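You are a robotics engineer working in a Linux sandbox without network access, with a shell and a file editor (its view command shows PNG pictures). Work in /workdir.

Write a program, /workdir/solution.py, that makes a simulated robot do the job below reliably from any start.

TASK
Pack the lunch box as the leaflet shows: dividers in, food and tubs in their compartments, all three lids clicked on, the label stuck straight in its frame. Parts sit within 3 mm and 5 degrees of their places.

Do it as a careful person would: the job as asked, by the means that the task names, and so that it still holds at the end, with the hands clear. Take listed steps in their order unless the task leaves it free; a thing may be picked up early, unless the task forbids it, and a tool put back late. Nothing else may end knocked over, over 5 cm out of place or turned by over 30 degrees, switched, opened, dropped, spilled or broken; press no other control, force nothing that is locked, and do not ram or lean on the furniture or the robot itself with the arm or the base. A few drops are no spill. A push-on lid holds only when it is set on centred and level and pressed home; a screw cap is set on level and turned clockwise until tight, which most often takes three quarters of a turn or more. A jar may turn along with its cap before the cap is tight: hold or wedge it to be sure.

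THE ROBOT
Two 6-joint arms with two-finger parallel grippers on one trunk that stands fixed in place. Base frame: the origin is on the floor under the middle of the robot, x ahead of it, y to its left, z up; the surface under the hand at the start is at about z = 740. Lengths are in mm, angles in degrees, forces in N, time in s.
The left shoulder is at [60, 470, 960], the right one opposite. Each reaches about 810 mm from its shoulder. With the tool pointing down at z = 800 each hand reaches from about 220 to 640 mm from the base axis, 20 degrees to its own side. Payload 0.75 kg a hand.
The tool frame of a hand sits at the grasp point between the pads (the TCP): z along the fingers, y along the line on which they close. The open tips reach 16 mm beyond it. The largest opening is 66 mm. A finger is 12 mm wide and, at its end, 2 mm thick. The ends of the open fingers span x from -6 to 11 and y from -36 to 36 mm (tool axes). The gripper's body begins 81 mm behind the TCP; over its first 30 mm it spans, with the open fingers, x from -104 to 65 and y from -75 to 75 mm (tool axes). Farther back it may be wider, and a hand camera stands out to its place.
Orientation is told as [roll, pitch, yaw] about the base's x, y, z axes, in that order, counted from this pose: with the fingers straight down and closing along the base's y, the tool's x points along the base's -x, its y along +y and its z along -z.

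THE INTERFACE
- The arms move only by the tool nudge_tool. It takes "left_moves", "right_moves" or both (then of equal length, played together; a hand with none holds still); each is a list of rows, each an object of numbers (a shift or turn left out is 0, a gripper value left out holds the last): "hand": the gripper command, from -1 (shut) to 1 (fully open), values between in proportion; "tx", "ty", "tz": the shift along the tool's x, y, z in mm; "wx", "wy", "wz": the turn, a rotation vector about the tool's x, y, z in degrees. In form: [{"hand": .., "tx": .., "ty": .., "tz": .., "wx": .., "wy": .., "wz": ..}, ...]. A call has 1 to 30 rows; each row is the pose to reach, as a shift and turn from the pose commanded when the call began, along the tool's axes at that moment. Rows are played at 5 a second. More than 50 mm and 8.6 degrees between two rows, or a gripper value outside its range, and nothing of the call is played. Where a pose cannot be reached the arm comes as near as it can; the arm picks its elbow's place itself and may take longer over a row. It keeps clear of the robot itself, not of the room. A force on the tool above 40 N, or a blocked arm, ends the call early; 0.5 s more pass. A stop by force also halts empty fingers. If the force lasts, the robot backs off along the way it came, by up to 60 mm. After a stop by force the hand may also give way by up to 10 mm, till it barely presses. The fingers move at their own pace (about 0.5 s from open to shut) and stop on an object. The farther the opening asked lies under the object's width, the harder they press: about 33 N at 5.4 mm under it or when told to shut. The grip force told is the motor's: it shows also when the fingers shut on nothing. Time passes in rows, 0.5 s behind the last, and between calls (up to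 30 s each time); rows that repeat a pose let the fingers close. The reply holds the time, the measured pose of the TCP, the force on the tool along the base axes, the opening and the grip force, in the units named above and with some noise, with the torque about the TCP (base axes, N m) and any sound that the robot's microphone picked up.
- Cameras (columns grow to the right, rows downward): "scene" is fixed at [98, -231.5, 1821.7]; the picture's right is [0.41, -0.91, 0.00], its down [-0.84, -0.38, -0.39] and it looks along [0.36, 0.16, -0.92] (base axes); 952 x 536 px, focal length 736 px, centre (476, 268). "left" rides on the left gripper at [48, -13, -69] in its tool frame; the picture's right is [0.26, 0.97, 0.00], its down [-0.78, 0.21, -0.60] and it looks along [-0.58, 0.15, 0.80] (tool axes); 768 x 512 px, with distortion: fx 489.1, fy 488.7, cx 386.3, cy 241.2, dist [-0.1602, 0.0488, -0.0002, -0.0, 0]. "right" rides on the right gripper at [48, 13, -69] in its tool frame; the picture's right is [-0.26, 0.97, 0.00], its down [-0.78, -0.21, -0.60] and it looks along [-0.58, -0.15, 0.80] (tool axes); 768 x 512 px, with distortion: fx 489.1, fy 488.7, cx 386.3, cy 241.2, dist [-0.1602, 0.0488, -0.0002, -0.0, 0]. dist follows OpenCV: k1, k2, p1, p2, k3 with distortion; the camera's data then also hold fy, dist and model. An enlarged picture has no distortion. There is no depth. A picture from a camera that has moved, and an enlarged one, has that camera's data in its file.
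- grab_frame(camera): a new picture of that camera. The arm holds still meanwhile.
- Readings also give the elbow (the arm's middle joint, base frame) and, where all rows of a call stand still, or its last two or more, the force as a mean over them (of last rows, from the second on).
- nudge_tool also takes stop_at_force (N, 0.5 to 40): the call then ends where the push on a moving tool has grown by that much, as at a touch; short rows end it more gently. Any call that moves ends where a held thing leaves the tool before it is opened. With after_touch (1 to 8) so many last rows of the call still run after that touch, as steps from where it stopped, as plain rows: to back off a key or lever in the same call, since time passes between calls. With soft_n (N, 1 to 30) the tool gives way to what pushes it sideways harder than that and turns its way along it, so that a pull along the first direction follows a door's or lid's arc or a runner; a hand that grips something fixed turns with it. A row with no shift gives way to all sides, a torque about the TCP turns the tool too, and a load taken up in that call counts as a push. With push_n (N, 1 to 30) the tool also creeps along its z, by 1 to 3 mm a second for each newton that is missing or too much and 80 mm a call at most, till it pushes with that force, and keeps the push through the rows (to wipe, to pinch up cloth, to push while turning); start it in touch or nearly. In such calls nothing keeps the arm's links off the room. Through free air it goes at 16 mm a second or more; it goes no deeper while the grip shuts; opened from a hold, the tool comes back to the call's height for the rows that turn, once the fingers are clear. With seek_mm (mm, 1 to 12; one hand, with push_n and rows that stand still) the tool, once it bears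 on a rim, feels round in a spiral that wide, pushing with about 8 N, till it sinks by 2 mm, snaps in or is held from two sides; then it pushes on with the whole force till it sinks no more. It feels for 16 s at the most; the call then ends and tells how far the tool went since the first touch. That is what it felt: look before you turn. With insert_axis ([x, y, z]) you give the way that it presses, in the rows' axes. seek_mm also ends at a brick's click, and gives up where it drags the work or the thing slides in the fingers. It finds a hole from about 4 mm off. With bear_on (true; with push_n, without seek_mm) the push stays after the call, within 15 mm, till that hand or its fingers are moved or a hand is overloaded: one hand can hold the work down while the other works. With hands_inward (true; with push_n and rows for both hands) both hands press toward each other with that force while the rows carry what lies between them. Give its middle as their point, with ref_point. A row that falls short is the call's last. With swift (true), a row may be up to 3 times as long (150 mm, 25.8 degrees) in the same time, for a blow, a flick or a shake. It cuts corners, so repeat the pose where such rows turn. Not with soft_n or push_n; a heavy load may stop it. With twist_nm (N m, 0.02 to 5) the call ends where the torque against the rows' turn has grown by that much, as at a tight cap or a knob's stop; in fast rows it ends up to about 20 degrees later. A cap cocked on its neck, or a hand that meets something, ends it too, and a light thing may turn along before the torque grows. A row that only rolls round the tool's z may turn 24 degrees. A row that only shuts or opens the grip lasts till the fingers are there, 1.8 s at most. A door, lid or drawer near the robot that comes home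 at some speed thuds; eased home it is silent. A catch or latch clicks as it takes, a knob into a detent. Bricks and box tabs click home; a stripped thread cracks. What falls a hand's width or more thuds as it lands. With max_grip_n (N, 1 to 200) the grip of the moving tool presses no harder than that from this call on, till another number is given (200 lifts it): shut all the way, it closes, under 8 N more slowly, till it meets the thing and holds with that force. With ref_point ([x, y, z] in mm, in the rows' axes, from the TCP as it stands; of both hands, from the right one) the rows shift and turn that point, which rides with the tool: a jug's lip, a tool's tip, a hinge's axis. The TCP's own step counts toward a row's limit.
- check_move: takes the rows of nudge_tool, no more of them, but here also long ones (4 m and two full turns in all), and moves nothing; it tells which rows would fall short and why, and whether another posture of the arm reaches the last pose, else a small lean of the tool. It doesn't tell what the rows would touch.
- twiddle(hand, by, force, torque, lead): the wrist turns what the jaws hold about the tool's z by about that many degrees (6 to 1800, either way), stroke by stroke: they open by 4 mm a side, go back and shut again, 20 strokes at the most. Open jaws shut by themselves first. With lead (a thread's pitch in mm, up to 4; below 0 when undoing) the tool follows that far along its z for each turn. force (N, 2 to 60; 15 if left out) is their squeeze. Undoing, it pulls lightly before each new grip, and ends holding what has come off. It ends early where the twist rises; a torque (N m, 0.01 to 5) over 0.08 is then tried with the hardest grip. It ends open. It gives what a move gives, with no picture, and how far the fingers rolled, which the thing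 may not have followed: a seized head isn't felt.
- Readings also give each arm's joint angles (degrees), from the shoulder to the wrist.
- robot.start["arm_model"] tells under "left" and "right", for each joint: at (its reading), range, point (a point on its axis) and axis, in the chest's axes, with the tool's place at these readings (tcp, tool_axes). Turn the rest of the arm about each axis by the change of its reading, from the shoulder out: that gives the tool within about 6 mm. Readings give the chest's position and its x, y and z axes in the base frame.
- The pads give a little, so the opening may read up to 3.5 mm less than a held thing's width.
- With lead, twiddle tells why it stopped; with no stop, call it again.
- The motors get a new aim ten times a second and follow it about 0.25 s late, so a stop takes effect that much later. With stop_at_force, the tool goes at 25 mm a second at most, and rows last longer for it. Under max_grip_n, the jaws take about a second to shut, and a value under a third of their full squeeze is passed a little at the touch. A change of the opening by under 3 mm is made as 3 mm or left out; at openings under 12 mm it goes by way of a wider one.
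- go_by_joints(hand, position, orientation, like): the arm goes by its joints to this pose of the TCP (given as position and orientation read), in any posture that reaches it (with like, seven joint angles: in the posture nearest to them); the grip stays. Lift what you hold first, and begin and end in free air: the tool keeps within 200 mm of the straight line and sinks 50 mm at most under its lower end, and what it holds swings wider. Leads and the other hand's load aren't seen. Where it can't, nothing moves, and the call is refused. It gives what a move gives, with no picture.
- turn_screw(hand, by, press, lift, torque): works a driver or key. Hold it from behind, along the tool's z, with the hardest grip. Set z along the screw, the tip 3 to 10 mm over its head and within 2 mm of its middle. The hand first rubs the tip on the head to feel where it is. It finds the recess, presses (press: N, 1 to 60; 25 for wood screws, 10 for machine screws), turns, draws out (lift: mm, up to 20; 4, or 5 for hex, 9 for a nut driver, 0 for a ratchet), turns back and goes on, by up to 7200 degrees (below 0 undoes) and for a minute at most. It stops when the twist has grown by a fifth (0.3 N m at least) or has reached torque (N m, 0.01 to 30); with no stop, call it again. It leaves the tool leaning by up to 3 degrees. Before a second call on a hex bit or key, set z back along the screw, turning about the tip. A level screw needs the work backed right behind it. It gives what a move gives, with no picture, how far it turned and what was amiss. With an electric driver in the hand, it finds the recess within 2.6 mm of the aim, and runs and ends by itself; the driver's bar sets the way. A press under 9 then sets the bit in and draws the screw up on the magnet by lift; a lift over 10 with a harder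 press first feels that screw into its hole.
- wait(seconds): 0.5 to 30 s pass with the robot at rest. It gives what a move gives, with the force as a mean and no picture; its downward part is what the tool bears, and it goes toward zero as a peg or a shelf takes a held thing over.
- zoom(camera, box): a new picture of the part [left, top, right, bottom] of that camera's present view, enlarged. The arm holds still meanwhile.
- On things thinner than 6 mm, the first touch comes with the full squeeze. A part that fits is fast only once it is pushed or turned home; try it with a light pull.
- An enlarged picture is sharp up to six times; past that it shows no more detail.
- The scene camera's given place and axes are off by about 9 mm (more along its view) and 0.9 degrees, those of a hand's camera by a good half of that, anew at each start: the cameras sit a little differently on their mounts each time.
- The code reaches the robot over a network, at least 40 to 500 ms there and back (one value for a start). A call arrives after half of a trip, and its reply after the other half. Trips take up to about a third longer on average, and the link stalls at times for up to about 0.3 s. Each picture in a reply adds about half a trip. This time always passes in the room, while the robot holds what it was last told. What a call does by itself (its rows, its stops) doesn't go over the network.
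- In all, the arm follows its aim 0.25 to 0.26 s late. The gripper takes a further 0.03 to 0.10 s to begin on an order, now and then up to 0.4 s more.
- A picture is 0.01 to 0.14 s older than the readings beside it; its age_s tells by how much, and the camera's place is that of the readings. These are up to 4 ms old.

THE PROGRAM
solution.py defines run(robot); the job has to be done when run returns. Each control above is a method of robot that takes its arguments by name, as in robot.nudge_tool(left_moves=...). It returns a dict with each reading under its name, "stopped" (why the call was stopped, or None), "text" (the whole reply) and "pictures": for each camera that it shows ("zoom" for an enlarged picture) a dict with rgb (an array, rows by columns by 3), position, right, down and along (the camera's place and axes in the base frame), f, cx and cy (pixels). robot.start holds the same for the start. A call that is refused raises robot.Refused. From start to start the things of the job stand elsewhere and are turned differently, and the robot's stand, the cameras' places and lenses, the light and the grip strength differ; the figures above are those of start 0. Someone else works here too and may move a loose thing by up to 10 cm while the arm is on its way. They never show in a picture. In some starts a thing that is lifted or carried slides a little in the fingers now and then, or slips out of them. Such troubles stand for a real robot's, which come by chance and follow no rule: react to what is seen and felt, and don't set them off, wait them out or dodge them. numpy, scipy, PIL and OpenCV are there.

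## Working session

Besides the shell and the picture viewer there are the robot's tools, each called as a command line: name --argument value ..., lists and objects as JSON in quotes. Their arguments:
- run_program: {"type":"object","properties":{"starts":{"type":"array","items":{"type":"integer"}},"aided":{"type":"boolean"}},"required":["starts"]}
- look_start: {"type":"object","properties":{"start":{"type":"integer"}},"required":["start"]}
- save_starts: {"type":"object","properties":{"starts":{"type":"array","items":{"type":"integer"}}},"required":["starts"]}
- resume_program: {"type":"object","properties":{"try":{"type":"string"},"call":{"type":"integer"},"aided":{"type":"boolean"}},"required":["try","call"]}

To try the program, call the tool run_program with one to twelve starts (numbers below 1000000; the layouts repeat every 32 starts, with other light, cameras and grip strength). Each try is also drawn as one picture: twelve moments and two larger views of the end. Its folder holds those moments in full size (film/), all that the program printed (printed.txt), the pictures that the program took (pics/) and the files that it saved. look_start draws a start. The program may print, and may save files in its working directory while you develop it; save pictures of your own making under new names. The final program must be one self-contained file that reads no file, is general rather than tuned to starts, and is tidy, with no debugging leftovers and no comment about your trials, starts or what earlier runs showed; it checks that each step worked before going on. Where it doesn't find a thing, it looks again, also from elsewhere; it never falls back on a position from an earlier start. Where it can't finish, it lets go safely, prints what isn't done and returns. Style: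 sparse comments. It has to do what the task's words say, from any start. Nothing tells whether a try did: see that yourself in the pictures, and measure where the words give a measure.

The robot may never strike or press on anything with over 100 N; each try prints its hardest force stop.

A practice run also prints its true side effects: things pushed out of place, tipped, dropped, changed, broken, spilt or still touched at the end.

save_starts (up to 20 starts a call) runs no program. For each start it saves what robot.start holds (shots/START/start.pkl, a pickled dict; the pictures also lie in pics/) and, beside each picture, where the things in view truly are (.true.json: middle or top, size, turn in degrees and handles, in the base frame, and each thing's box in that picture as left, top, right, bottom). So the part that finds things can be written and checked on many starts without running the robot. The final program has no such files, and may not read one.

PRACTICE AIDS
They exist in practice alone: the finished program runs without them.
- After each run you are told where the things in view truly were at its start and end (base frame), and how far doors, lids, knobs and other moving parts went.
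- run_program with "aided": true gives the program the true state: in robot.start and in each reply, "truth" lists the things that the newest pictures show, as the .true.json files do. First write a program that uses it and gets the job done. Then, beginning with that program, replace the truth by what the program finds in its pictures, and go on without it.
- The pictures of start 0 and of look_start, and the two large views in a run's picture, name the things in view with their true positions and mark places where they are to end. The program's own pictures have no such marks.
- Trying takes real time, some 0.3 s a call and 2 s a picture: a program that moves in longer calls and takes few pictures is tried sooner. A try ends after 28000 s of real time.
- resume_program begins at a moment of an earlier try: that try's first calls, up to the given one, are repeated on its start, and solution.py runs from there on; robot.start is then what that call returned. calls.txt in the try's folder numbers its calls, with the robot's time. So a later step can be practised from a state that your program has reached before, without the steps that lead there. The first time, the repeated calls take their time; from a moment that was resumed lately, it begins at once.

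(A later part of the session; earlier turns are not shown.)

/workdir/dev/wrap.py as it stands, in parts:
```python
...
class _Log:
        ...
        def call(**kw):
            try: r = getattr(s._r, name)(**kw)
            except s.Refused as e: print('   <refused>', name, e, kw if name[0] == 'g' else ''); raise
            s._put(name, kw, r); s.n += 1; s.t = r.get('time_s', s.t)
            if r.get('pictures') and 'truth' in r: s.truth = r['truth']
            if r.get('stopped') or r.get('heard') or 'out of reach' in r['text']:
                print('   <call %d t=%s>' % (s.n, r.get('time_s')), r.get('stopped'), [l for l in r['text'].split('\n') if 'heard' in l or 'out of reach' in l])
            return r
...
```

run_program --starts '[3,8,11,17,18,21,26,28,2,31,37,46]' --aided true

```text
start 3: the program ran to its end; ended at 1089 s after 594 calls; force stops 0; side effects: none; picture: runs/041_start3/film.png
truly, at the start (base frame, mm): cream lunch box middle [380.0, -140.0, 765.0], turned -99.0 degrees; long divider middle [607.0, -226.0, 766.0], turned -88.0 degrees; short divider middle [537.0, -228.0, 766.0], turned -88.0 degrees; short divider middle [572.0, -227.0, 766.0], turned -88.0 degrees; small croquette middle [359.0, 273.0, 759.0], turned -92.0 degrees; glazed rib middle [357.0, 174.0, 758.0], turned -92.0 degrees; rice roll slice middle [353.0, 78.0, 755.0], turned -92.0 degrees; rice roll slice middle [277.0, 81.0, 755.0], turned -92.0 degrees; chicken bite middle [282.0, 280.0, 758.0], turned -92.0 degrees; chicken bite middle [280.0, 213.0, 758.0], turned -92.0 degrees; chicken bite middle [278.0, 146.0, 758.0], turned -92.0 degrees; radish tub middle [505.0, 194.0, 755.0], turned -68.0 degrees; sauce tub middle [561.0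, 46.0, 755.0], turned 173.0 degrees; lunch box label middle [540.0, -425.0, 815.0], turned -112.0 degrees; round tub lid middle [528.0, 312.0, 745.0], turned -113.0 degrees; round tub lid middle [672.0, 137.0, 745.0], turned -16.0 degrees
truly, at the end (base frame, mm): cream lunch box middle [375.0, -133.0, 765.0], turned -99.0 degrees; long divider middle [375.0, -133.0, 764.0], turned -99.0 degrees; short divider middle [369.0, -173.0, 764.0], turned -9.0 degrees; short divider middle [382.0, -93.0, 764.0], turned -9.0 degrees; small croquette middle [430.0, -61.0, 759.0], turned -99.0 degrees; glazed rib middle [418.0, -139.0, 758.0], turned -99.0 degrees; rice roll slice middle [363.0, -51.0, 755.0], turned -85.0 degrees; rice roll slice middle [324.0, -45.0, 755.0], turned -90.0 degrees; chicken bite middle [427.0, -203.0, 758.0], turned -107.0 degrees; chicken bite middle [387.0, -218.0, 758.0], turned -130.0 degrees; chicken bite middle [421.0, -241.0, 758.0], turned -113.0 degrees; radish tub middle [333.0, -126.0, 759.0], turned -77.0 degrees; sauce tub middle [321.0, -204.0, 759.0], turned 44.0 degrees; lunch box label middle [540.0, -425.0, 815.0], turned -112.0 degrees; round tub lid middle [244.0, -29.0, 745.0], turned -158.0 degrees; round tub lid middle [333.0, -126.0, 773.0], turned -84.0 degrees

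start 8: the program ran to its end; ended at 1053 s after 531 calls; force stops 0; side effects: none; picture: runs/041_start8/film.png
truly, at the start (base frame, mm): cream lunch box middle [366.0, -174.0, 765.0], turned -8.0 degrees; long divider middle [602.0, -125.0, 766.0], turned -90.0 degrees; short divider middle [532.0, -125.0, 766.0], turned -90.0 degrees; short divider middle [567.0, -125.0, 766.0], turned -90.0 degrees; small croquette middle [350.0, 251.0, 759.0], turned -89.0 degrees; glazed rib middle [351.0, 151.0, 758.0], turned -89.0 degrees; rice roll slice middle [352.0, 55.0, 755.0], turned -89.0 degrees; rice roll slice middle [276.0, 55.0, 755.0], turned -89.0 degrees; chicken bite middle [272.0, 254.0, 758.0], turned -89.0 degrees; chicken bite middle [272.0, 187.0, 758.0], turned -89.0 degrees; chicken bite middle [273.0, 120.0, 758.0], turned -89.0 degrees; radish tub middle [476.0, 39.0, 755.0], turned 63.0 degrees; sauce tub middle [579.0, 37.0, 755.0], turned 1.0 degrees; lunch box label middle [486.0, -459.0, 815.0], turned -79.0 degrees; round tub lid middle [733.0, 214.0, 745.0], turned -175.0 degrees; round tub lid middle [599.0, 274.0, 745.0], turned 104.0 degrees
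truly, at the end (base frame, mm): cream lunch box middle [366.0, -170.0, 765.0], turned -9.0 degrees; long divider middle [366.0, -170.0, 764.0], turned -9.0 degrees; short divider middle [406.0, -176.0, 764.0], turned -99.0 degrees; short divider middle [326.0, -163.0, 764.0], turned -99.0 degrees; small croquette middle [295.0, -114.0, 759.0], turned -9.0 degrees; glazed rib middle [373.0, -127.0, 758.0], turned -10.0 degrees; rice roll slice middle [282.0, -181.0, 755.0], turned -99.0 degrees; rice roll slice middle [277.0, -220.0, 755.0], turned -114.0 degrees; chicken bite middle [472.0, -125.0, 758.0], turned -22.0 degrees; chicken bite middle [450.0, -158.0, 758.0], turned -126.0 degrees; chicken bite middle [434.0, -118.0, 758.0], turned -100.0 degrees; radish tub middle [360.0, -212.0, 759.0], turned 23.0 degrees; sauce tub middle [439.0, -224.0, 759.0], turned -82.0 degrees; lunch box label middle [486.0, -459.0, 815.0], turned -79.0 degrees; round tub lid middle [733.0, 214.0, 745.0], turned -175.0 degrees; round tub lid middle [599.0, 274.0, 745.0], turned 104.0 degrees

start 11: the program ran to its end; ended at 1267 s after 634 calls; force stops 0; side effects: none; picture: runs/041_start11/film.png
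truly, at the start (base frame, mm): cream lunch box middle [419.0, -227.0, 765.0], turned 104.0 degrees; long divider middle [663.0, -173.0, 766.0], turned -86.0 degrees; short divider middle [594.0, -179.0, 766.0], turned -86.0 degrees; short divider middle [628.0, -176.0, 766.0], turned -86.0 degrees; small croquette middle [399.0, 226.0, 759.0], turned -89.0 degrees; glazed rib middle [401.0, 126.0, 758.0], turned -89.0 degrees; rice roll slice middle [402.0, 31.0, 755.0], turned -89.0 degrees; rice roll slice middle [326.0, 30.0, 755.0], turned -89.0 degrees; chicken bite middle [322.0, 229.0, 758.0], turned -89.0 degrees; chicken bite middle [322.0, 162.0, 758.0], turned -89.0 degrees; chicken bite middle [323.0, 95.0, 758.0], turned -89.0 degrees; radish tub middle [560.0, 102.0, 755.0], turned -74.0 degrees; sauce tub middle [526.0, -31.0, 755.0], turned 1.0 degrees; lunch box label middle [609.0, -417.0, 815.0], turned -89.0 degrees; round tub lid middle [654.0, 102.0, 745.0], turned -85.0 degrees; round tub lid middle [608.0, 235.0, 745.0], turned -36.0 degrees
truly, at the end (base frame, mm): cream lunch box middle [426.0, -217.0, 765.0], turned 104.0 degrees; long divider middle [426.0, -216.0, 764.0], turned -76.0 degrees; short divider middle [436.0, -256.0, 764.0], turned 14.0 degrees; short divider middle [417.0, -177.0, 764.0], turned 14.0 degrees; small croquette middle [449.0, -128.0, 759.0], turned -76.0 degrees; glazed rib middle [468.0, -207.0, 758.0], turned -76.0 degrees; rice roll slice middle [344.0, -155.0, 755.0], turned -106.0 degrees; rice roll slice middle [384.0, -145.0, 755.0], turned -103.0 degrees; chicken bite middle [501.0, -262.0, 758.0], turned -138.0 degrees; chicken bite middle [469.0, -288.0, 758.0], turned -152.0 degrees; chicken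 bite middle [509.0, -298.0, 758.0], turned -136.0 degrees; radish tub middle [383.0, -228.0, 759.0], turned -120.0 degrees; sauce tub middle [402.0, -305.0, 759.0], turned -15.0 degrees; lunch box label middle [427.0, -217.0, 793.0], turned -76.0 degrees; round tub lid middle [383.0, -228.0, 773.0], turned -132.0 degrees; round tub lid middle [402.0, -305.0, 773.0], turned -114.0 degrees

start 17: the program ran to its end; ended at 1332 s after 550 calls; force stops 0; side effects: none; picture: runs/041_start17/film.png
truly, at the start (base frame, mm): cream lunch box middle [382.0, -129.0, 765.0], turned -91.0 degrees; long divider middle [598.0, -148.0, 766.0], turned -81.0 degrees; short divider middle [529.0, -158.0, 766.0], turned -81.0 degrees; short divider middle [563.0, -153.0, 766.0], turned -81.0 degrees; small croquette middle [340.0, 263.0, 759.0], turned -87.0 degrees; glazed rib middle [345.0, 164.0, 758.0], turned -87.0 degrees; rice roll slice middle [350.0, 69.0, 755.0], turned -87.0 degrees; rice roll slice middle [274.0, 65.0, 755.0], turned -87.0 degrees; chicken bite middle [262.0, 264.0, 758.0], turned -87.0 degrees; chicken bite middle [266.0, 197.0, 758.0], turned -87.0 degrees; chicken bite middle [269.0, 130.0, 758.0], turned -87.0 degrees; radish tub middle [529.0, 55.0, 755.0], turned -131.0 degrees; sauce tub middle [459.0, 216.0, 755.0], turned 56.0 degrees; lunch box label middle [506.0, -368.0, 815.0], turned -100.0 degrees; round tub lid middle [621.0, 29.0, 745.0], turned -6.0 degrees; round tub lid middle [694.0, 167.0, 745.0], turned 11.0 degrees
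truly, at the end (base frame, mm): cream lunch box middle [370.0, -118.0, 765.0], turned -91.0 degrees; long divider middle [370.0, -117.0, 764.0], turned -91.0 degrees; short divider middle [370.0, -158.0, 764.0], turned -1.0 degrees; short divider middle [372.0, -77.0, 764.0], turned -1.0 degrees; small croquette middle [416.0, -39.0, 759.0], turned -93.0 degrees; glazed rib middle [414.0, -117.0, 758.0], turned -90.0 degrees; rice roll slice middle [348.0, -37.0, 755.0], turned -88.0 degrees; rice roll slice middle [309.0, -38.0, 755.0], turned -84.0 degrees; chicken bite middle [430.0, -220.0, 758.0], turned 7.0 degrees; chicken bite middle [393.0, -198.0, 758.0], turned -131.0 degrees; chicken bite middle [429.0, -178.0, 758.0], turned -146.0 degrees; radish tub middle [328.0, -117.0, 759.0], turned 108.0 degrees; sauce tub middle [325.0, -197.0, 759.0], turned -20.0 degrees; lunch box label middle [506.0, -368.0, 815.0], turned -100.0 degrees; round tub lid middle [621.0, 29.0, 745.0], turned -6.0 degrees; round tub lid middle [694.0, 167.0, 745.0], turned 11.0 degrees

start 18: the program ran to its end; ended at 1388 s after 761 calls; force stops 0; side effects: none; picture: runs/041_start18/film.png
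truly, at the start (base frame, mm): cream lunch box middle [456.0, -185.0, 765.0], turned -89.0 degrees; long divider middle [674.0, -223.0, 766.0], turned -94.0 degrees; short divider middle [604.0, -218.0, 766.0], turned -94.0 degrees; short divider middle [639.0, -221.0, 766.0], turned -94.0 degrees; small croquette middle [403.0, 230.0, 759.0], turned -91.0 degrees; glazed rib middle [403.0, 130.0, 758.0], turned -91.0 degrees; rice roll slice middle [401.0, 35.0, 755.0], turned -91.0 degrees; rice roll slice middle [325.0, 36.0, 755.0], turned -91.0 degrees; chicken bite middle [326.0, 235.0, 758.0], turned -91.0 degrees; chicken bite middle [325.0, 168.0, 758.0], turned -91.0 degrees; chicken bite middle [324.0, 101.0, 758.0], turned -91.0 degrees; radish tub middle [523.0, -4.0, 755.0], turned 65.0 degrees; sauce tub middle [581.0, 90.0, 755.0], turned 64.0 degrees; lunch box label middle [601.0, -449.0, 815.0], turned -91.0 degrees; round tub lid middle [631.0, -43.0, 745.0], turned -2.0 degrees; round tub lid middle [647.0, 285.0, 745.0], turned -33.0 degrees
truly, at the end (base frame, mm): cream lunch box middle [452.0, -179.0, 765.0], turned -88.0 degrees; long divider middle [452.0, -179.0, 764.0], turned -88.0 degrees; short divider middle [453.0, -219.0, 764.0], turned 2.0 degrees; short divider middle [451.0, -138.0, 764.0], turned -178.0 degrees; small croquette middle [492.0, -97.0, 759.0], turned -89.0 degrees; glazed rib middle [495.0, -177.0, 758.0], turned -89.0 degrees; rice roll slice middle [426.0, -98.0, 755.0], turned -135.0 degrees; rice roll slice middle [386.0, -99.0, 755.0], turned -97.0 degrees; chicken bite middle [518.0, -275.0, 758.0], turned -134.0 degrees; chicken bite middle [479.0, -258.0, 758.0], turned -137.0 degrees; chicken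 bite middle [516.0, -238.0, 758.0], turned -130.0 degrees; radish tub middle [407.0, -180.0, 759.0], turned 50.0 degrees; sauce tub middle [409.0, -260.0, 759.0], turned 5.0 degrees; lunch box label middle [452.0, -181.0, 793.0], turned -88.0 degrees; round tub lid middle [407.0, -180.0, 773.0], turned -123.0 degrees; round tub lid middle [409.0, -260.0, 773.0], turned -132.0 degrees

start 21: the program ran to its end; ended at 1108 s after 650 calls; force stops 1, the hardest at 41 N; side effects: none; picture: runs/041_start21/film.png
truly, at the start (base frame, mm): cream lunch box middle [371.0, -240.0, 765.0], turned -174.0 degrees; long divider middle [615.0, -265.0, 766.0], turned -91.0 degrees; short divider middle [545.0, -264.0, 766.0], turned -91.0 degrees; short divider middle [580.0, -265.0, 766.0], turned -91.0 degrees; small croquette middle [340.0, 223.0, 759.0], turned -87.0 degrees; glazed rib middle [346.0, 124.0, 758.0], turned -87.0 degrees; rice roll slice middle [351.0, 28.0, 755.0], turned -87.0 degrees; rice roll slice middle [276.0, 24.0, 755.0], turned -87.0 degrees; chicken bite middle [262.0, 223.0, 758.0], turned -87.0 degrees; chicken bite middle [266.0, 156.0, 758.0], turned -87.0 degrees; chicken bite middle [270.0, 89.0, 758.0], turned -87.0 degrees; radish tub middle [468.0, -76.0, 755.0], turned 165.0 degrees; sauce tub middle [525.0, 219.0, 755.0], turned -106.0 degrees; lunch box label middle [578.0, -523.0, 815.0], turned -122.0 degrees; round tub lid middle [595.0, -12.0, 745.0], turned -165.0 degrees; round tub lid middle [605.0, 97.0, 745.0], turned -150.0 degrees
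truly, at the end (base frame, mm): cream lunch box middle [377.0, -231.0, 765.0], turned -175.0 degrees; long divider middle [377.0, -231.0, 764.0], turned 5.0 degrees; short divider middle [418.0, -227.0, 764.0], turned -85.0 degrees; short divider middle [337.0, -235.0, 764.0], turned -85.0 degrees; small croquette middle [292.0, -196.0, 759.0], turned 4.0 degrees; glazed rib middle [372.0, -189.0, 758.0], turned 5.0 degrees; rice roll slice middle [298.0, -263.0, 755.0], turned -129.0 degrees; rice roll slice middle [304.0, -301.0, 755.0], turned -112.0 degrees; chicken bite middle [456.0, -199.0, 758.0], turned -45.0 degrees; chicken bite middle [469.0, -161.0, 758.0], turned -96.0 degrees; chicken bite middle [430.0, -164.0, 758.0], turned -126.0 degrees; radish tub middle [382.0, -274.0, 759.0], turned 155.0 degrees; sauce tub middle [459.0, -268.0, 759.0], turned 169.0 degrees; lunch box label middle [375.0, -231.0, 793.0], turned 5.0 degrees; round tub lid middle [459.0, -268.0, 773.0], turned 110.0 degrees; round tub lid middle [382.0, -274.0, 773.0], turned 155.0 degrees

start 26: the program ran to its end; ended at 1514 s after 825 calls; force stops 1, the hardest at 46 N; side effects: none; picture: runs/041_start26/film.png
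truly, at the start (base frame, mm): cream lunch box middle [409.0, -237.0, 765.0], turned -106.0 degrees; long divider middle [668.0, -211.0, 766.0], turned -92.0 degrees; short divider middle [598.0, -209.0, 766.0], turned -92.0 degrees; short divider middle [633.0, -210.0, 766.0], turned -92.0 degrees; small croquette middle [407.0, 163.0, 759.0], turned -93.0 degrees; glazed rib middle [402.0, 64.0, 758.0], turned -93.0 degrees; rice roll slice middle [397.0, -31.0, 755.0], turned -93.0 degrees; rice roll slice middle [321.0, -28.0, 755.0], turned -93.0 degrees; chicken bite middle [330.0, 172.0, 758.0], turned -93.0 degrees; chicken bite middle [326.0, 105.0, 758.0], turned -93.0 degrees; chicken bite middle [323.0, 38.0, 758.0], turned -93.0 degrees; radish tub middle [529.0, 96.0, 755.0], turned 155.0 degrees; sauce tub middle [554.0, -38.0, 755.0], turned 152.0 degrees; lunch box label middle [647.0, -523.0, 815.0], turned -106.0 degrees; round tub lid middle [638.0, 55.0, 745.0], turned -33.0 degrees; round tub lid middle [634.0, 159.0, 745.0], turned -80.0 degrees
truly, at the end (base frame, mm): cream lunch box middle [395.0, -237.0, 765.0], turned -111.0 degrees; long divider middle [396.0, -237.0, 764.0], turned -111.0 degrees; short divider middle [381.0, -275.0, 764.0], turned -21.0 degrees; short divider middle [410.0, -199.0, 764.0], turned -21.0 degrees; small croquette middle [465.0, -177.0, 759.0], turned -111.0 degrees; glazed rib middle [434.0, -251.0, 758.0], turned -112.0 degrees; rice roll slice middle [402.0, -153.0, 755.0], turned -103.0 degrees; rice roll slice middle [366.0, -138.0, 755.0], turned -120.0 degrees; chicken bite middle [417.0, -352.0, 758.0], turned -104.0 degrees; chicken bite middle [430.0, -315.0, 758.0], turned -130.0 degrees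; chicken bite middle [390.0, -320.0, 758.0], turned -127.0 degrees; radish tub middle [354.0, -222.0, 759.0], turned 119.0 degrees; sauce tub middle [326.0, -296.0, 759.0], turned 160.0 degrees; lunch box label middle [389.0, -252.0, 795.0], turned -111.0 degrees; round tub lid middle [354.0, -222.0, 773.0], turned -12.0 degrees; round tub lid middle [326.0, -296.0, 773.0], turned -114.0 degrees

start 28: the program ran to its end; ended at 16 s after 10 calls; force stops 0; side effects: none; picture: runs/041_start28/film.png
truly, at the start (base frame, mm): cream lunch box middle [445.0, -180.0, 765.0], turned -94.0 degrees; long divider middle [658.0, -179.0, 766.0], turned -79.0 degrees; short divider middle [589.0, -192.0, 766.0], turned -79.0 degrees; short divider middle [624.0, -185.0, 766.0], turned -79.0 degrees; small croquette middle [420.0, 229.0, 759.0], turned -88.0 degrees; glazed rib middle [423.0, 129.0, 758.0], turned -88.0 degrees; rice roll slice middle [425.0, 34.0, 755.0], turned -88.0 degrees; rice roll slice middle [349.0, 32.0, 755.0], turned -88.0 degrees; chicken bite middle [342.0, 231.0, 758.0], turned -88.0 degrees; chicken bite middle [344.0, 164.0, 758.0], turned -88.0 degrees; chicken bite middle [346.0, 97.0, 758.0], turned -88.0 degrees; radish tub middle [533.0, 138.0, 755.0], turned 92.0 degrees; sauce tub middle [540.0, 289.0, 755.0], turned -85.0 degrees; lunch box label middle [592.0, -438.0, 815.0], turned -124.0 degrees; round tub lid middle [665.0, 98.0, 745.0], turned 118.0 degrees; round tub lid middle [606.0, 199.0, 745.0], turned 85.0 degrees
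truly, at the end (base frame, mm): cream lunch box middle [445.0, -180.0, 765.0], turned -94.0 degrees; long divider middle [658.0, -179.0, 766.0], turned -79.0 degrees; short divider middle [589.0, -192.0, 766.0], turned -79.0 degrees; short divider middle [624.0, -185.0, 766.0], turned -79.0 degrees; small croquette middle [420.0, 229.0, 759.0], turned -88.0 degrees; glazed rib middle [423.0, 129.0, 758.0], turned -88.0 degrees; rice roll slice middle [425.0, 34.0, 755.0], turned -88.0 degrees; rice roll slice middle [349.0, 32.0, 755.0], turned -88.0 degrees; chicken bite middle [342.0, 231.0, 758.0], turned -88.0 degrees; chicken bite middle [344.0, 164.0, 758.0], turned -88.0 degrees; chicken bite middle [346.0, 97.0, 758.0], turned -88.0 degrees; radish tub middle [533.0, 138.0, 755.0], turned 92.0 degrees; sauce tub middle [540.0, 289.0, 755.0], turned -85.0 degrees; lunch box label middle [592.0, -438.0, 815.0], turned -124.0 degrees; round tub lid middle [665.0, 98.0, 745.0], turned 118.0 degrees; round tub lid middle [606.0, 199.0, 745.0], turned 85.0 degrees
.pose.yaw, truth_of('cream lunch'), [a.white for a in c.arms], c.scene_white)
                               ~~~~~~~~~~~^^
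  File "solution.py", line 1379, in calibrate
    raise Failed("the cameras couldn't be calibrated on the box")
<run_path>.Failed: the cameras couldn't be calibrated on the box

start 2: the program ran to its end; ended at 1585 s after 735 calls; force stops 0; side effects: none; picture: runs/041_start2/film.png
truly, at the start (base frame, mm): cream lunch box middle [348.0, -179.0, 765.0], turned -86.0 degrees; long divider middle [564.0, -134.0, 766.0], turned -89.0 degrees; short divider middle [494.0, -136.0, 766.0], turned -89.0 degrees; short divider middle [529.0, -135.0, 766.0], turned -89.0 degrees; small croquette middle [323.0, 278.0, 759.0], turned -85.0 degrees; glazed rib middle [332.0, 178.0, 758.0], turned -85.0 degrees; rice roll slice middle [340.0, 83.0, 755.0], turned -85.0 degrees; rice roll slice middle [264.0, 77.0, 755.0], turned -85.0 degrees; chicken bite middle [245.0, 276.0, 758.0], turned -85.0 degrees; chicken bite middle [251.0, 209.0, 758.0], turned -85.0 degrees; chicken bite middle [256.0, 142.0, 758.0], turned -85.0 degrees; radish tub middle [486.0, 236.0, 755.0], turned 91.0 degrees; sauce tub middle [589.0, 236.0, 755.0], turned -17.0 degrees; lunch box label middle [482.0, -386.0, 815.0], turned -101.0 degrees; round tub lid middle [452.0, 28.0, 745.0], turned -165.0 degrees; round tub lid middle [547.0, 131.0, 745.0], turned 150.0 degrees
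truly, at the end (base frame, mm): cream lunch box middle [352.0, -175.0, 765.0], turned -87.0 degrees; long divider middle [352.0, -175.0, 764.0], turned -87.0 degrees; short divider middle [354.0, -216.0, 764.0], turned -177.0 degrees; short divider middle [351.0, -134.0, 764.0], turned -177.0 degrees; small croquette middle [391.0, -94.0, 759.0], turned -86.0 degrees; glazed rib middle [395.0, -172.0, 758.0], turned -86.0 degrees; rice roll slice middle [325.0, -96.0, 755.0], turned -142.0 degrees; rice roll slice middle [284.0, -98.0, 755.0], turned -112.0 degrees; chicken bite middle [418.0, -232.0, 758.0], turned -112.0 degrees; chicken bite middle [382.0, -254.0, 758.0], turned -125.0 degrees; chicken bite middle [421.0, -270.0, 758.0], turned -96.0 degrees; radish tub middle [310.0, -177.0, 759.0], turned 53.0 degrees; sauce tub middle [314.0, -259.0, 759.0], turned -59.0 degrees; lunch box label middle [353.0, -174.0, 793.0], turned -87.0 degrees; round tub lid middle [314.0, -259.0, 773.0], turned -118.0 degrees; round tub lid middle [310.0, -177.0, 773.0], turned 128.0 degrees

start 31: the program ran to its end; ended at 1323 s after 692 calls; force stops 1, the hardest at 42 N; side effects: none; picture: runs/041_start31/film.png
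truly, at the start (base frame, mm): cream lunch box middle [313.0, -39.0, 765.0], turned -91.0 degrees; long divider middle [588.0, -81.0, 766.0], turned -88.0 degrees; short divider middle [518.0, -84.0, 766.0], turned -88.0 degrees; short divider middle [553.0, -82.0, 766.0], turned -88.0 degrees; small croquette middle [295.0, 384.0, 759.0], turned -84.0 degrees; glazed rib middle [306.0, 285.0, 758.0], turned -84.0 degrees; rice roll slice middle [316.0, 190.0, 755.0], turned -84.0 degrees; rice roll slice middle [241.0, 182.0, 755.0], turned -84.0 degrees; chicken bite middle [217.0, 380.0, 758.0], turned -84.0 degrees; chicken bite middle [224.0, 313.0, 758.0], turned -84.0 degrees; chicken bite middle [232.0, 246.0, 758.0], turned -84.0 degrees; radish tub middle [539.0, 278.0, 755.0], turned -69.0 degrees; sauce tub middle [457.0, 340.0, 755.0], turned -73.0 degrees; lunch box label middle [447.0, -345.0, 815.0], turned -73.0 degrees; round tub lid middle [545.0, 97.0, 745.0], turned 8.0 degrees; round tub lid middle [430.0, 184.0, 745.0], turned -163.0 degrees
truly, at the end (base frame, mm): cream lunch box middle [311.0, -40.0, 765.0], turned -91.0 degrees; long divider middle [311.0, -40.0, 764.0], turned -91.0 degrees; short divider middle [311.0, -80.0, 764.0], turned -1.0 degrees; short divider middle [312.0, 1.0, 764.0], turned 179.0 degrees; small croquette middle [356.0, 39.0, 759.0], turned -91.0 degrees; glazed rib middle [353.0, -38.0, 758.0], turned -91.0 degrees; rice roll slice middle [289.0, 40.0, 755.0], turned -99.0 degrees; rice roll slice middle [249.0, 40.0, 755.0], turned -84.0 degrees; chicken bite middle [335.0, -121.0, 758.0], turned -21.0 degrees; chicken bite middle [372.0, -139.0, 758.0], turned -71.0 degrees; chicken bite middle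 [372.0, -100.0, 758.0], turned -85.0 degrees; radish tub middle [267.0, -37.0, 759.0], turned -115.0 degrees; sauce tub middle [268.0, -118.0, 759.0], turned -118.0 degrees; lunch box label middle [312.0, -38.0, 793.0], turned -91.0 degrees; round tub lid middle [267.0, -37.0, 773.0], turned -8.0 degrees; round tub lid middle [268.0, -118.0, 773.0], turned 164.0 degrees

start 37: the program ran to its end; ended at 556 s after 235 calls; force stops 0; side effects: none; picture: runs/041_start37/film.png
truly, at the start (base frame, mm): cream lunch box middle [299.0, -238.0, 765.0], turned -85.0 degrees; long divider middle [514.0, -206.0, 766.0], turned -102.0 degrees; short divider middle [446.0, -192.0, 766.0], turned -102.0 degrees; short divider middle [480.0, -199.0, 766.0], turned -102.0 degrees; small croquette middle [339.0, 209.0, 759.0], turned -84.0 degrees; glazed rib middle [349.0, 109.0, 758.0], turned -84.0 degrees; rice roll slice middle [358.0, 14.0, 755.0], turned -84.0 degrees; rice roll slice middle [282.0, 7.0, 755.0], turned -84.0 degrees; chicken bite middle [261.0, 205.0, 758.0], turned -84.0 degrees; chicken bite middle [267.0, 139.0, 758.0], turned -84.0 degrees; chicken bite middle [274.0, 72.0, 758.0], turned -84.0 degrees; radish tub middle [622.0, 123.0, 755.0], turned 12.0 degrees; sauce tub middle [474.0, 216.0, 755.0], turned -62.0 degrees; lunch box label middle [508.0, -510.0, 815.0], turned -89.0 degrees; round tub lid middle [488.0, 2.0, 745.0], turned -18.0 degrees; round tub lid middle [518.0, 116.0, 745.0], turned -173.0 degrees
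truly, at the end (base frame, mm): cream lunch box middle [297.0, -239.0, 765.0], turned -83.0 degrees; long divider middle [297.0, -239.0, 764.0], turned -83.0 degrees; short divider middle [302.0, -279.0, 764.0], turned -173.0 degrees; short divider middle [292.0, -199.0, 764.0], turned -173.0 degrees; small croquette middle [330.0, -155.0, 759.0], turned -83.0 degrees; glazed rib middle [339.0, -233.0, 758.0], turned -83.0 degrees; rice roll slice middle [358.0, 14.0, 755.0], turned -84.0 degrees; rice roll slice middle [282.0, 7.0, 755.0], turned -84.0 degrees; chicken bite middle [371.0, -291.0, 758.0], turned -49.0 degrees; chicken bite middle [267.0, 139.0, 758.0], turned -84.0 degrees; chicken bite middle [274.0, 72.0, 758.0], turned -84.0 degrees; radish tub middle [622.0, 123.0, 755.0], turned 12.0 degrees; sauce tub middle [474.0, 216.0, 755.0], turned -62.0 degrees; lunch box label middle [508.0, -510.0, 815.0], turned -89.0 degrees; round tub lid middle [488.0, 2.0, 745.0], turned -18.0 degrees; round tub lid middle [518.0, 116.0, 745.0], turned -173.0 degrees

start 46: the program ran to its end; ended at 1485 s after 732 calls; force stops 1, the hardest at 41 N; side effects: none; picture: runs/041_start46/film.png
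truly, at the start (base frame, mm): cream lunch box middle [418.0, -158.0, 765.0], turned -4.0 degrees; long divider middle [667.0, -200.0, 766.0], turned -89.0 degrees; short divider middle [597.0, -201.0, 766.0], turned -89.0 degrees; short divider middle [632.0, -200.0, 766.0], turned -89.0 degrees; small croquette middle [400.0, 307.0, 759.0], turned -90.0 degrees; glazed rib middle [400.0, 208.0, 758.0], turned -90.0 degrees; rice roll slice middle [399.0, 112.0, 755.0], turned -90.0 degrees; rice roll slice middle [323.0, 113.0, 755.0], turned -90.0 degrees; chicken bite middle [322.0, 312.0, 758.0], turned -90.0 degrees; chicken bite middle [322.0, 245.0, 758.0], turned -90.0 degrees; chicken bite middle [322.0, 178.0, 758.0], turned -90.0 degrees; radish tub middle [530.0, 116.0, 755.0], turned -122.0 degrees; sauce tub middle [526.0, 212.0, 755.0], turned -103.0 degrees; lunch box label middle [606.0, -472.0, 815.0], turned -56.0 degrees; round tub lid middle [477.0, -8.0, 745.0], turned 10.0 degrees; round tub lid middle [696.0, 220.0, 745.0], turned 168.0 degrees
truly, at the end (base frame, mm): cream lunch box middle [416.0, -152.0, 765.0], turned -5.0 degrees; long divider middle [416.0, -152.0, 764.0], turned -5.0 degrees; short divider middle [376.0, -149.0, 764.0], turned -95.0 degrees; short divider middle [457.0, -156.0, 764.0], turned -95.0 degrees; small croquette middle [341.0, -102.0, 759.0], turned -4.0 degrees; glazed rib middle [422.0, -110.0, 758.0], turned -5.0 degrees; rice roll slice middle [334.0, -171.0, 755.0], turned -121.0 degrees; rice roll slice middle [330.0, -209.0, 755.0], turned -121.0 degrees; chicken bite middle [520.0, -99.0, 758.0], turned -75.0 degrees; chicken bite middle [498.0, -133.0, 758.0], turned -126.0 degrees; chicken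 bite middle [481.0, -97.0, 758.0], turned -119.0 degrees; radish tub middle [412.0, -196.0, 759.0], turned -158.0 degrees; sauce tub middle [492.0, -203.0, 759.0], turned -154.0 degrees; lunch box label middle [606.0, -472.0, 815.0], turned -56.0 degrees; round tub lid middle [412.0, -196.0, 773.0], turned 2.0 degrees; round tub lid middle [492.0, -203.0, 773.0], turned 114.0 degrees
```

```bash
cd /workdir; cat > dev/sum.sh <<'E'
#!/bin/bash
# sum.sh RUN : troubles of each start
for d in /workdir/runs/$(printf %03d $1)_*; do echo "== $(basename $d)"; grep -E "mishap|FAILED|DONE|<call.*(stopped|reach)|refused|Error|MISSING|^real" $d/dev.txt | cut -c1-${2:-130}; done
E
chmod +x dev/sum.sh; dev/sum.sh 41
```

```text
== 041_start11
[103]    mishap the right hand met something on its way down
[139]    mishap the right hand met something on its way down
DONE
real 1720 s, cpu 97 s, sim 1266.3
== 041_start17
[242]    mishap the chicken bite isn't where it was
[456]    mishap the tub lid isn't where it was
[464]    mishap the tub lid isn't where it was
[472]    mishap the tub lid isn't where it was
[480]    mishap the tub lid isn't where it was
[488]    mishap the tub lid isn't where it was
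[497]    mishap the tub lid isn't where it was
[505]    mishap the tub lid isn't where it was
[513]    mishap the tub lid isn't where it was
[521]    mishap the tub lid isn't where it was
[530]    mishap the tub lid isn't where it was
[539]    mishap the tub lid isn't where it was
[547]    mishap the tub lid isn't where it was
FAILED the tub lid isn't in its place
real 1631 s, cpu 141 s, sim 1331.5
== 041_start18
[236]    mishap the fingers missed the chicken bite
   <call 252 t=488.6> stopped in row 4 (right hand): the held thing left the tool; the commanded pose is now the measured one []
[252]    mishap the right hand was stopped on its way
[252]    mishap the right hand was stopped on its way
[500]    mishap the tub lid isn't where it was
[513]    mishap the right hand met something on its way down
[520]    mishap the tub lid isn't where it was
[670]    mishap the big lid isn't where it was
[676]    mishap the big lid isn't where it was
DONE
real 1801 s, cpu 133 s, sim 1387.8
== 041_start2
   <refused> go_by_joints it found no way there; nothing moved {'hand': 'right', 'position': [356.1915049759489, -164.894411460222
DONE
real 2045 s, cpu 100 s, sim 1584.3
== 041_start21
   <call 109 t=218.1> stopped in row 4 (right hand): the force on the tool passed its limit at 41 N (the readings are from after t
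[109]    mishap the right hand met something on its way down
   <call 236 t=432.6> stopped in row 8 (right hand): the held thing left the tool; the commanded pose is now the measured one []
[236]    mishap the right hand was stopped on its way
[236]    mishap the right hand was stopped on its way
[269]    mishap the right hand was stopped on its way
   <call 534 t=911.6> None ["right hand out of reach, approached as far as the arm can: row 3 (row 3: the arm would meet the robot
   <call 535 t=912.4> None ["right hand out of reach, approached as far as the arm can: row 1 (row 1: the arm would meet the robot
[535]    mishap the right hand was stopped on its way
   <call 536 t=913.2> None ["right hand out of reach, approached as far as the arm can: row 1 (row 1: the arm would meet the robot
[536]    mishap the right hand was stopped on its way
DONE
real 1509 s, cpu 100 s, sim 1107.9
== 041_start26
[133]    mishap the right hand met something on its way down
[134]    mishap the right hand was stopped on its way
[146]    mishap the right hand met something on its way down
[160]    mishap the right hand met something on its way down
[255]    mishap the right hand was stopped on its way
[548]    mishap the tub lid isn't where it was
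[556]    mishap the tub lid isn't where it was
[564]    mishap the tub lid isn't where it was
[595]    mishap the tub lid isn't where it was
[603]    mishap the tub lid isn't where it was
[611]    mishap the tub lid isn't where it was
[684]    mishap the big lid isn't where it was
[690]    mishap the big lid isn't where it was
   <call 729 t=1361.1> stopped in row 3 (right hand): the force on the tool passed its limit at 46 N (the readings are from after 
FAILED the label doesn't lie straight in its frame
real 2201 s, cpu 187 s, sim 1514.3
== 041_start28
real 21 s, cpu 3 s, sim 11.5
== 041_start3
[188]    mishap the rib isn't where it was
FAILED the tub lid isn't to be found
real 1404 s, cpu 115 s, sim 1089.2
== 041_start31
[164]    mishap the rib isn't where it was
   <call 512 t=993.3> stopped in row 3 (right hand): the force on the tool passed its limit at 42 N (the readings are from after t
DONE
real 1779 s, cpu 117 s, sim 1322.7
== 041_start37
[231]    mishap the fingers missed the chicken bite
FAILED the chicken bite can't be brought to its place
real 873 s, cpu 111 s, sim 552.0
== 041_start46
[67]    mishap the right hand was stopped on its way
   <call 170 t=387.0> stopped in row 7 (right hand): the held thing left the tool; the commanded pose is now the measured one []
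[170]    mishap the right hand was stopped on its way
[170]    mishap the right hand was stopped on its way
[302]    mishap the chicken bite isn't where it was
[447]    mishap the right hand was stopped on its way
   <call 723 t=1460.9> stopped in row 3 (right hand): the force on the tool passed its limit at 41 N (the readings are from after 
[728]    mishap the big lid isn't where it was
FAILED the big lid can't be brought to its place
real 1793 s, cpu 120 s, sim 1484.0
== 041_start8
[415]    mishap the sauce tub isn't where it was
[440]    mishap the tub lid isn't where it was
[448]    mishap the tub lid isn't where it was
[456]    mishap the tub lid isn't where it was
[464]    mishap the tub lid isn't where it was
[472]    mishap the tub lid isn't where it was
[480]    mishap the tub lid isn't where it was
[488]    mishap the tub lid isn't where it was
[496]    mishap the tub lid isn't where it was
[504]    mishap the tub lid isn't where it was
[512]    mishap the tub lid isn't where it was
[520]    mishap the tub lid isn't where it was
[528]    mishap the tub lid isn't where it was
FAILED the tub lid isn't in its place
real 1419 s, cpu 130 s, sim 1052.6
```

```bash
cd /workdir; ls runs/041_start8 | grep -v cp_; head -c 600 runs/041_start8/printed.txt; echo; grep -E "^\[(43[5-9]|44[0-9])\]" runs/041_start8/dev.txt | cut -c1-220;  grep -E "^\[(45[0-7])\]" runs/041_start17/dev.txt | cut -c1-220; grep -E "^\[(54[2-9]|57[0-3])\]" runs/041_start26/dev.txt | cut -c1-220
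```

```text
calls.txt
dev.txt
film
film.png
log.pkl
pics
printed.txt
solution.py
views.pkl

[436]       sight box [ 366.78 -168.32  740.02] -9.4 score 1.00 fit 0.98 vis 1.00 like 1.00 [([366.0, -170.0, 765.0], -9.0, 0)]
[436]    lies long divider 0.96 [ 0.   -0.15] ('true', array([0., 0., 0.]), 0, 0)
[436]    lies short divider 0.95 [ 0.46 -0.  ] ('true', array([-0.6,  0.5,  0. ]), 0, 0)
[436]    lies short divider 0.94 [0.93 0.  ] ('true', array([0.4, 0.5, 0. ]), 0, 0)
[436]       sight croquette [ 295.71 -112.83  743.97] -9.1 score 0.69 fit 0.89 vis 0.87 like 0.89 [([295.0, -114.0, 759.0], -9.0, 0)]
[436]    lies croquette True [0.83 0.15] 0.2 ('true', array([1. , 0.9, 0.8]), 0, 0)
[436]       sight rib [ 374.35 -125.74  744.02] -9.8 score 0.60 fit 0.89 vis 0.92 like 0.84 [([373.0, -127.0, 758.0], -10.0, 0)]
[436]    lies rib True [0.52 0.24] -0.5 ('true', array([ 0. ,  0.6, -0.4]), -1, 0)
[436]       sight chicken bite [ 435.18 -117.17  744.06] 0.0 score 0.53 fit 1.00 vis 0.56 like 0.90 [([434.0, -118.0, 758.0], -100.0, 0)]
[436]    lies chicken bite True [-1.86  0.13] 0.0 ('true', array([-2.2,  0.7,  0.5]), 89, 0)
[436]       sight chicken bite [ 473.78 -123.56  744.09] 0.0 score 0.68 fit 0.90 vis 0.90 like 0.82 [([472.0, -125.0, 758.0], -22.0, 0)]
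[436]    lies chicken bite True [-1.74  0.12] 75.0 ('true', array([-2.6, -0.1,  0.5]), -13, 0)
[436]       sight chicken bite [ 451.44 -156.72  744.08] -0.0 score 0.66 fit 1.01 vis 0.99 like 0.72 [([450.0, -158.0, 758.0], -126.0, 0)]
[436]    lies chicken bite True [1.13 0.25] -30.0 ('true', array([0.5, 0.3, 0.5]), 63, 0)
[436]       sight rice roll [ 277.75 -218.92  743.96] 0.0 score 0.71 fit 0.99 vis 0.99 like 0.66 [([277.0, -220.0, 755.0], -114.0, 0)]
[436]    lies rice roll True [ 0.42 -1.45] -15.0 ('true', array([ 0.1, -0.6,  0. ]), 75, 0)
[436]       sight rice roll [ 282.88 -179.73  743.97] 0.0 score 0.74 fit 0.97 vis 0.95 like 0.74 [([282.0, -181.0, 755.0], -99.0, 0)]
[436]    lies rice roll True [-0.92 -1.95] 0.0 ('true', array([-1.2, -1.3,  0. ]), -90, 0)
[436]       sight radish tub [ 361.18 -210.48  744.02] -0.0 score 0.55 fit 1.00 vis 1.00 like 0.40 [([360.0, -212.0, 759.0], 23.0, 0)]
[436]    lies radish tub True [1.35 0.49] -30.0 ('true', array([0.8, 0.6, 0. ]), 32, 0)
[436]       sight sauce tub [ 439.82 -223.2   744.07] -0.0 score 0.83 fit 1.00 vis 1.00 like 0.91 [([439.0, -224.0, 759.0], -82.0, 0)]
[436]    lies sauce tub True [1.01 0.77] -60.0 ('true', array([0.7, 1.4, 0. ]), -73, 0)
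[437]       sight tub lid [733.89 213.97 740.  ] -0.0 score 0.64 fit 0.61 vis 1.00 like 0.82 [([733.0, 214.0, 745.0], -175.0, 0)]
[438] tub lid left relay cost 23.6 lean 45 [350. -30. 740.] None [  45.93   55.85   71.03   56.74   54.59 -106.98]
[440]    mishap the tub lid isn't where it was
[443]       sight box [ 366.78 -168.32  740.02] -9.4 score 1.00 fit 0.97 vis 1.00 like 1.00 [([366.0, -170.0, 765.0], -9.0, 0)]
[443]    lies long divider 0.97 [ 0.   -0.14] ('true', array([0., 0., 0.]), 0, 0)
[443]    lies short divider 0.95 [ 0.47 -0.  ] ('true', array([-0.6,  0.5,  0. ]), 0, 0)
[443]    lies short divider 0.94 [0.94 0.  ] ('true', array([0.4, 0.5, 0. ]), 0, 0)
[443]       sight croquette [ 295.67 -112.84  743.97] -8.9 score 0.67 fit 0.91 vis 0.87 like 0.90 [([295.0, -114.0, 759.0], -9.0, 0)]
[443]    lies croquette True [0.8  0.13] 0.5 ('true', array([1. , 0.9, 0.8]), 0, 0)
[443]       sight rib [ 374.35 -125.75  744.02] -9.9 score 0.61 fit 0.88 vis 0.91 like 0.83 [([373.0, -127.0, 758.0], -10.0, 0)]
[443]    lies rib True [0.53 0.24] -0.5 ('true', array([ 0. ,  0.6, -0.4]), -1, 0)
[443]       sight chicken bite [ 435.22 -117.15  744.07] 0.0 score 0.52 fit 1.00 vis 0.56 like 0.90 [([434.0, -118.0, 758.0], -100.0, 0)]
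[443]    lies chicken bite True [-1.83  0.15] 0.0 ('true', array([-2.2,  0.7,  0.5]), 89, 0)
[443]       sight chicken bite [ 473.85 -123.54  744.1 ] 0.0 score 0.68 fit 0.90 vis 0.90 like 0.80 [([472.0, -125.0, 758.0], -22.0, 0)]
[443]    lies chicken bite True [-1.67  0.15] 75.0 ('true', array([-2.6, -0.1,  0.5]), -13, 0)
[443]       sight chicken bite [ 451.44 -156.73  744.08] -0.0 score 0.65 fit 1.02 vis 0.98 like 0.71 [([450.0, -158.0, 758.0], -126.0, 0)]
[443]    lies chicken bite True [1.14 0.25] -30.0 ('true', array([0.5, 0.3, 0.5]), 63, 0)
[443]       sight rice roll [ 277.75 -218.92  743.96] 0.0 score 0.72 fit 0.99 vis 0.99 like 0.66 [([277.0, -220.0, 755.0], -114.0, 0)]
[443]    lies rice roll True [ 0.43 -1.45] -15.0 ('true', array([ 0.1, -0.6,  0. ]), 75, 0)
[443]       sight rice roll [ 282.88 -179.73  743.96] 0.0 score 0.73 fit 0.97 vis 0.95 like 0.75 [([282.0, -181.0, 755.0], -99.0, 0)]
[443]    lies rice roll True [-0.91 -1.95] 0.0 ('true', array([-1.2, -1.3,  0. ]), -90, 0)
[443]       sight radish tub [ 361.18 -210.48  744.02] -0.0 score 0.55 fit 1.00 vis 1.00 like 0.39 [([360.0, -212.0, 759.0], 23.0, 0)]
[443]    lies radish tub True [1.36 0.49] -30.0 ('true', array([0.8, 0.6, 0. ]), 32, 0)
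[443]       sight sauce tub [ 439.81 -223.2   744.08] -0.0 score 0.82 fit 1.00 vis 1.00 like 0.91 [([439.0, -224.0, 759.0], -82.0, 0)]
[443]    lies sauce tub True [1.01 0.78] -60.0 ('true', array([0.7, 1.4, 0. ]), -73, 0)
[444]       sight tub lid [733.99 214.06 740.  ] -0.0 score 0.66 fit 0.62 vis 1.00 like 0.81 [([733.0, 214.0, 745.0], -175.0, 0)]
[445]       sight tub lid [733.88 214.02 740.  ] 0.0 score 0.66 fit 0.62 vis 1.00 like 0.83 [([733.0, 214.0, 745.0], -175.0, 0)]
[446] tub lid left relay cost 23.7 lean 45 [346. -30. 740.] None [  46.25   55.37   72.07   57.16   54.08 -107.39]
[448]    mishap the tub lid isn't where it was
[452]       sight box [ 369.56 -122.14  740.02] -91.3 score 1.00 fit 0.95 vis 1.00 like 1.00 [([370.0, -118.0, 765.0], -91.0, 0)]
[452]    lies long divider 0.89 [-0.    0.82] ('true', array([-1., -0.,  0.]), 0, 0)
[452]    lies short divider 0.87 [-0.53  0.  ] ('true', array([-1. ,  1.2,  0. ]), 0, 0)
[452]    lies short divider 0.87 [0.23 0.  ] ('true', array([-0. ,  0.8,  0. ]), 0, 1)
[452]       sight croquette [415.81 -42.88 744.04] -92.2 score 0.69 fit 0.88 vis 1.00 like 0.84 [([416.0, -39.0, 759.0], -93.0, 0)]
[452]    lies croquette True [-0.29  1.44] -0.9 ('true', array([0.1, 1.4, 0.8]), -2, 0)
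[452]       sight rib [ 413.31 -121.31  744.06] -90.0 score 0.67 fit 0.74 vis 1.00 like 0.73 [([414.0, -117.0, 758.0], -90.0, 0)]
[452]    lies rib True [-1.83  0.72] 1.3 ('true', array([-1.9,  1. , -0.4]), 1, 0)
[452]       sight chicken bite [ 428.37 -183.64  744.1 ] -0.0 score 0.57 fit 1.00 vis 0.75 like 0.83 [([429.0, -178.0, 758.0], -146.0, 0)]
[452]    lies chicken bite True [-0.85 -1.31] 30.0 ('true', array([-2.2, -1.3,  0.5]), -55, 0)
[452]       sight chicken bite [ 429.74 -224.71  744.11] -0.0 score 0.64 fit 0.93 vis 1.00 like 0.81 [([430.0, -220.0, 758.0], 7.0, 0)]
[452]    lies chicken bite True [1.18 1.  ] -30.0 ('true', array([0.8, 0.5, 0.5]), -82, 0)
[452]       sight chicken bite [ 391.77 -202.73  744.07] 0.0 score 0.56 fit 0.93 vis 0.66 like 0.88 [([393.0, -198.0, 758.0], -131.0, 0)]
[452]    lies chicken bite True [-0.43 -0.96] 45.0 ('true', array([-1. , -0.4,  0.5]), -40, 0)
[452]       sight rice roll [309.08 -42.13 743.92] 0.0 score 0.58 fit 0.98 vis 0.55 like 0.92 [([309.0, -38.0, 755.0], -84.0, 0)]
[452]    lies rice roll True [1.39 0.72] -90.0 ('true', array([1.2, 0.4, 0. ]), 7, 0)
[452]       sight rice roll [347.61 -41.09 743.96] 0.0 score 0.59 fit 0.98 vis 0.70 like 0.69 [([348.0, -37.0, 755.0], -88.0, 0)]
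[452]    lies rice roll True [-0.53 -0.78] -90.0 ('true', array([-0.5, -0.6,  0. ]), 3, 0)
[452]       sight radish tub [ 327.37 -121.16  743.97] -0.0 score 0.74 fit 1.00 vis 1.00 like 0.80 [([328.0, -117.0, 759.0], 108.0, 0)]
[452]    lies radish tub True [-0.02  0.8 ] -30.0 ('true', array([-0.2,  1. ,  0. ]), 19, 0)
[452]       sight sauce tub [ 324.64 -201.86  743.99] -0.0 score 0.82 fit 1.00 vis 1.00 like 0.89 [([325.0, -197.0, 759.0], -20.0, 0)]
[452]    lies sauce tub True [ 0.72 -0.09] 15.0 ('true', array([-0.1, -0.4,  0. ]), 71, 0)
[453]       sight tub lid [692.5  161.53 740.  ] 0.0 score 0.72 fit 0.74 vis 1.00 like 0.93 [([694.0, 167.0, 745.0], 11.0, 0)]
[454] tub lid left boxed cost 27.6 lean 35 [ 327.34 -121.15  769.47] None [ 61.51  53.72  63.41  26.51  35.74 -50.6 ]
[456]    mishap the tub lid isn't where it was
[544]       sight box [ 395.09 -235.53  740.05] -112.0 score 1.00 fit 1.00 vis 1.00 like 1.00 [([398.0, -233.0, 765.0], -111.0, 0)]
[544]    lies long divider 0.89 [0.   0.25] ('true', array([0., 0., 0.]), 0, 0)
[544]    lies short divider 0.88 [-0.48 -0.  ] ('true', array([-0.5, -0.7,  0. ]), 0, 0)
[544]    lies short divider 0.93 [0.32 0.  ] ('true', array([0.5, 0.7, 0. ]), 0, 0)
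[544]       sight croquette [ 465.12 -176.24  744.2 ] -111.6 score 0.64 fit 0.95 vis 0.81 like 0.78 [([467.0, -173.0, 759.0], -111.0, 0)]
[544]    lies croquette True [-1.22 -0.28] 0.4 ('true', array([-0.9, -0.4,  0.8]), 0, 0)
[544]       sight rib [ 433.42 -250.81  744.13] -112.2 score 0.67 fit 0.80 vis 1.00 like 0.73 [([437.0, -248.0, 758.0], -112.0, 0)]
[544]    lies rib True [-0.2  -1.72] -0.2 ('true', array([-0.2, -1.2, -0.4]), -1, 0)
[544]       sight chicken bite [ 429.12 -314.19  744.12] -0.0 score 0.62 fit 0.94 vis 0.75 like 0.93 [([433.0, -311.0, 758.0], -130.0, 0)]
[544]    lies chicken bite True [-0.83 -0.46] 75.0 ('true', array([-1. , -0.6,  0.5]), -19, 0)
[544]       sight chicken bite [ 415.72 -351.26  744.09] -0.0 score 0.66 fit 0.94 vis 1.00 like 0.89 [([420.0, -348.0, 758.0], -104.0, 0)]
[544]    lies chicken bite True [-0.44  1.  ] -75.0 ('true', array([-0.8,  0.7,  0.5]), 7, 0)
[544]       sight chicken bite [ 387.97 -319.35  744.03] 0.0 score 0.53 fit 0.88 vis 0.66 like 0.91 [([393.0, -317.0, 758.0], -127.0, 0)]
[544]    lies chicken bite True [-0.12 -0.18] 75.0 ('true', array([-0.4,  0.8,  0.5]), -16, 0)
[544]       sight rice roll [ 367.14 -136.6   744.  ] 0.0 score 0.53 fit 0.98 vis 0.56 like 0.74 [([368.0, -135.0, 755.0], -120.0, 0)]
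[544]    lies rice roll True [-1.25  0.03] -90.0 ('true', array([-0.5, -0.5,  0. ]), -9, 0)
[544]       sight rice roll [ 402.73 -152.6   744.08] 0.0 score 0.57 fit 0.98 vis 0.69 like 0.64 [([404.0, -150.0, 755.0], -102.0, 0)]
[544]    lies rice roll True [ 0.25 -0.98] -75.0 ('true', array([ 0.5, -1.5,  0. ]), 9, 0)
[544]       sight closed tub [ 354.38 -221.09  743.97] -0.0 score 0.53 fit 0.97 vis 0.89 like 1.00 [([357.0, -219.0, 759.0], 119.0, 0)]
[544]    lies closed tub True [ 1.86 -0.15] -45.0 
[544]       sight sauce tub [ 327.07 -293.22  743.91] -0.0 score 0.82 fit 1.00 vis 1.00 like 0.93 [([331.0, -292.0, 759.0], 160.0, 0)]
[544]    lies sauce tub True [-1.03  1.57] -60.0 ('true', array([-0.7,  1.9,  0. ]), -89, 0)
[545]       sight tub lid [636.57 152.48 740.  ] 0.0 score 0.68 fit 0.75 vis 1.00 like 0.87 [([634.0, 159.0, 745.0], -80.0, 0)]
[546] tub lid left relay cost 9.4 lean 30 [516.  90. 740.] [ 31.85  59.35  56.   -15.97  36.81  23.51] [ 42.33  46.93  81.89 -17.88  22.81  22.93]
[548]    mishap the tub lid isn't where it was
[570] tub lid left relay cost 9.4 lean 30 [546. 144. 740.] [ 26.4   59.66  55.36  13.45  37.75 -31.17] [ 31.99  45.74  84.41  16.41  21.92 -31.07]
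[572]       sight tub lid [629.91 157.69 740.  ] 0.0 score 0.32 fit 0.53 vis 1.00 like 0.27 [([634.0, 159.0, 745.0], -80.0, 0)]
[572]    spot [-6.67  5.24  0.  ]
```

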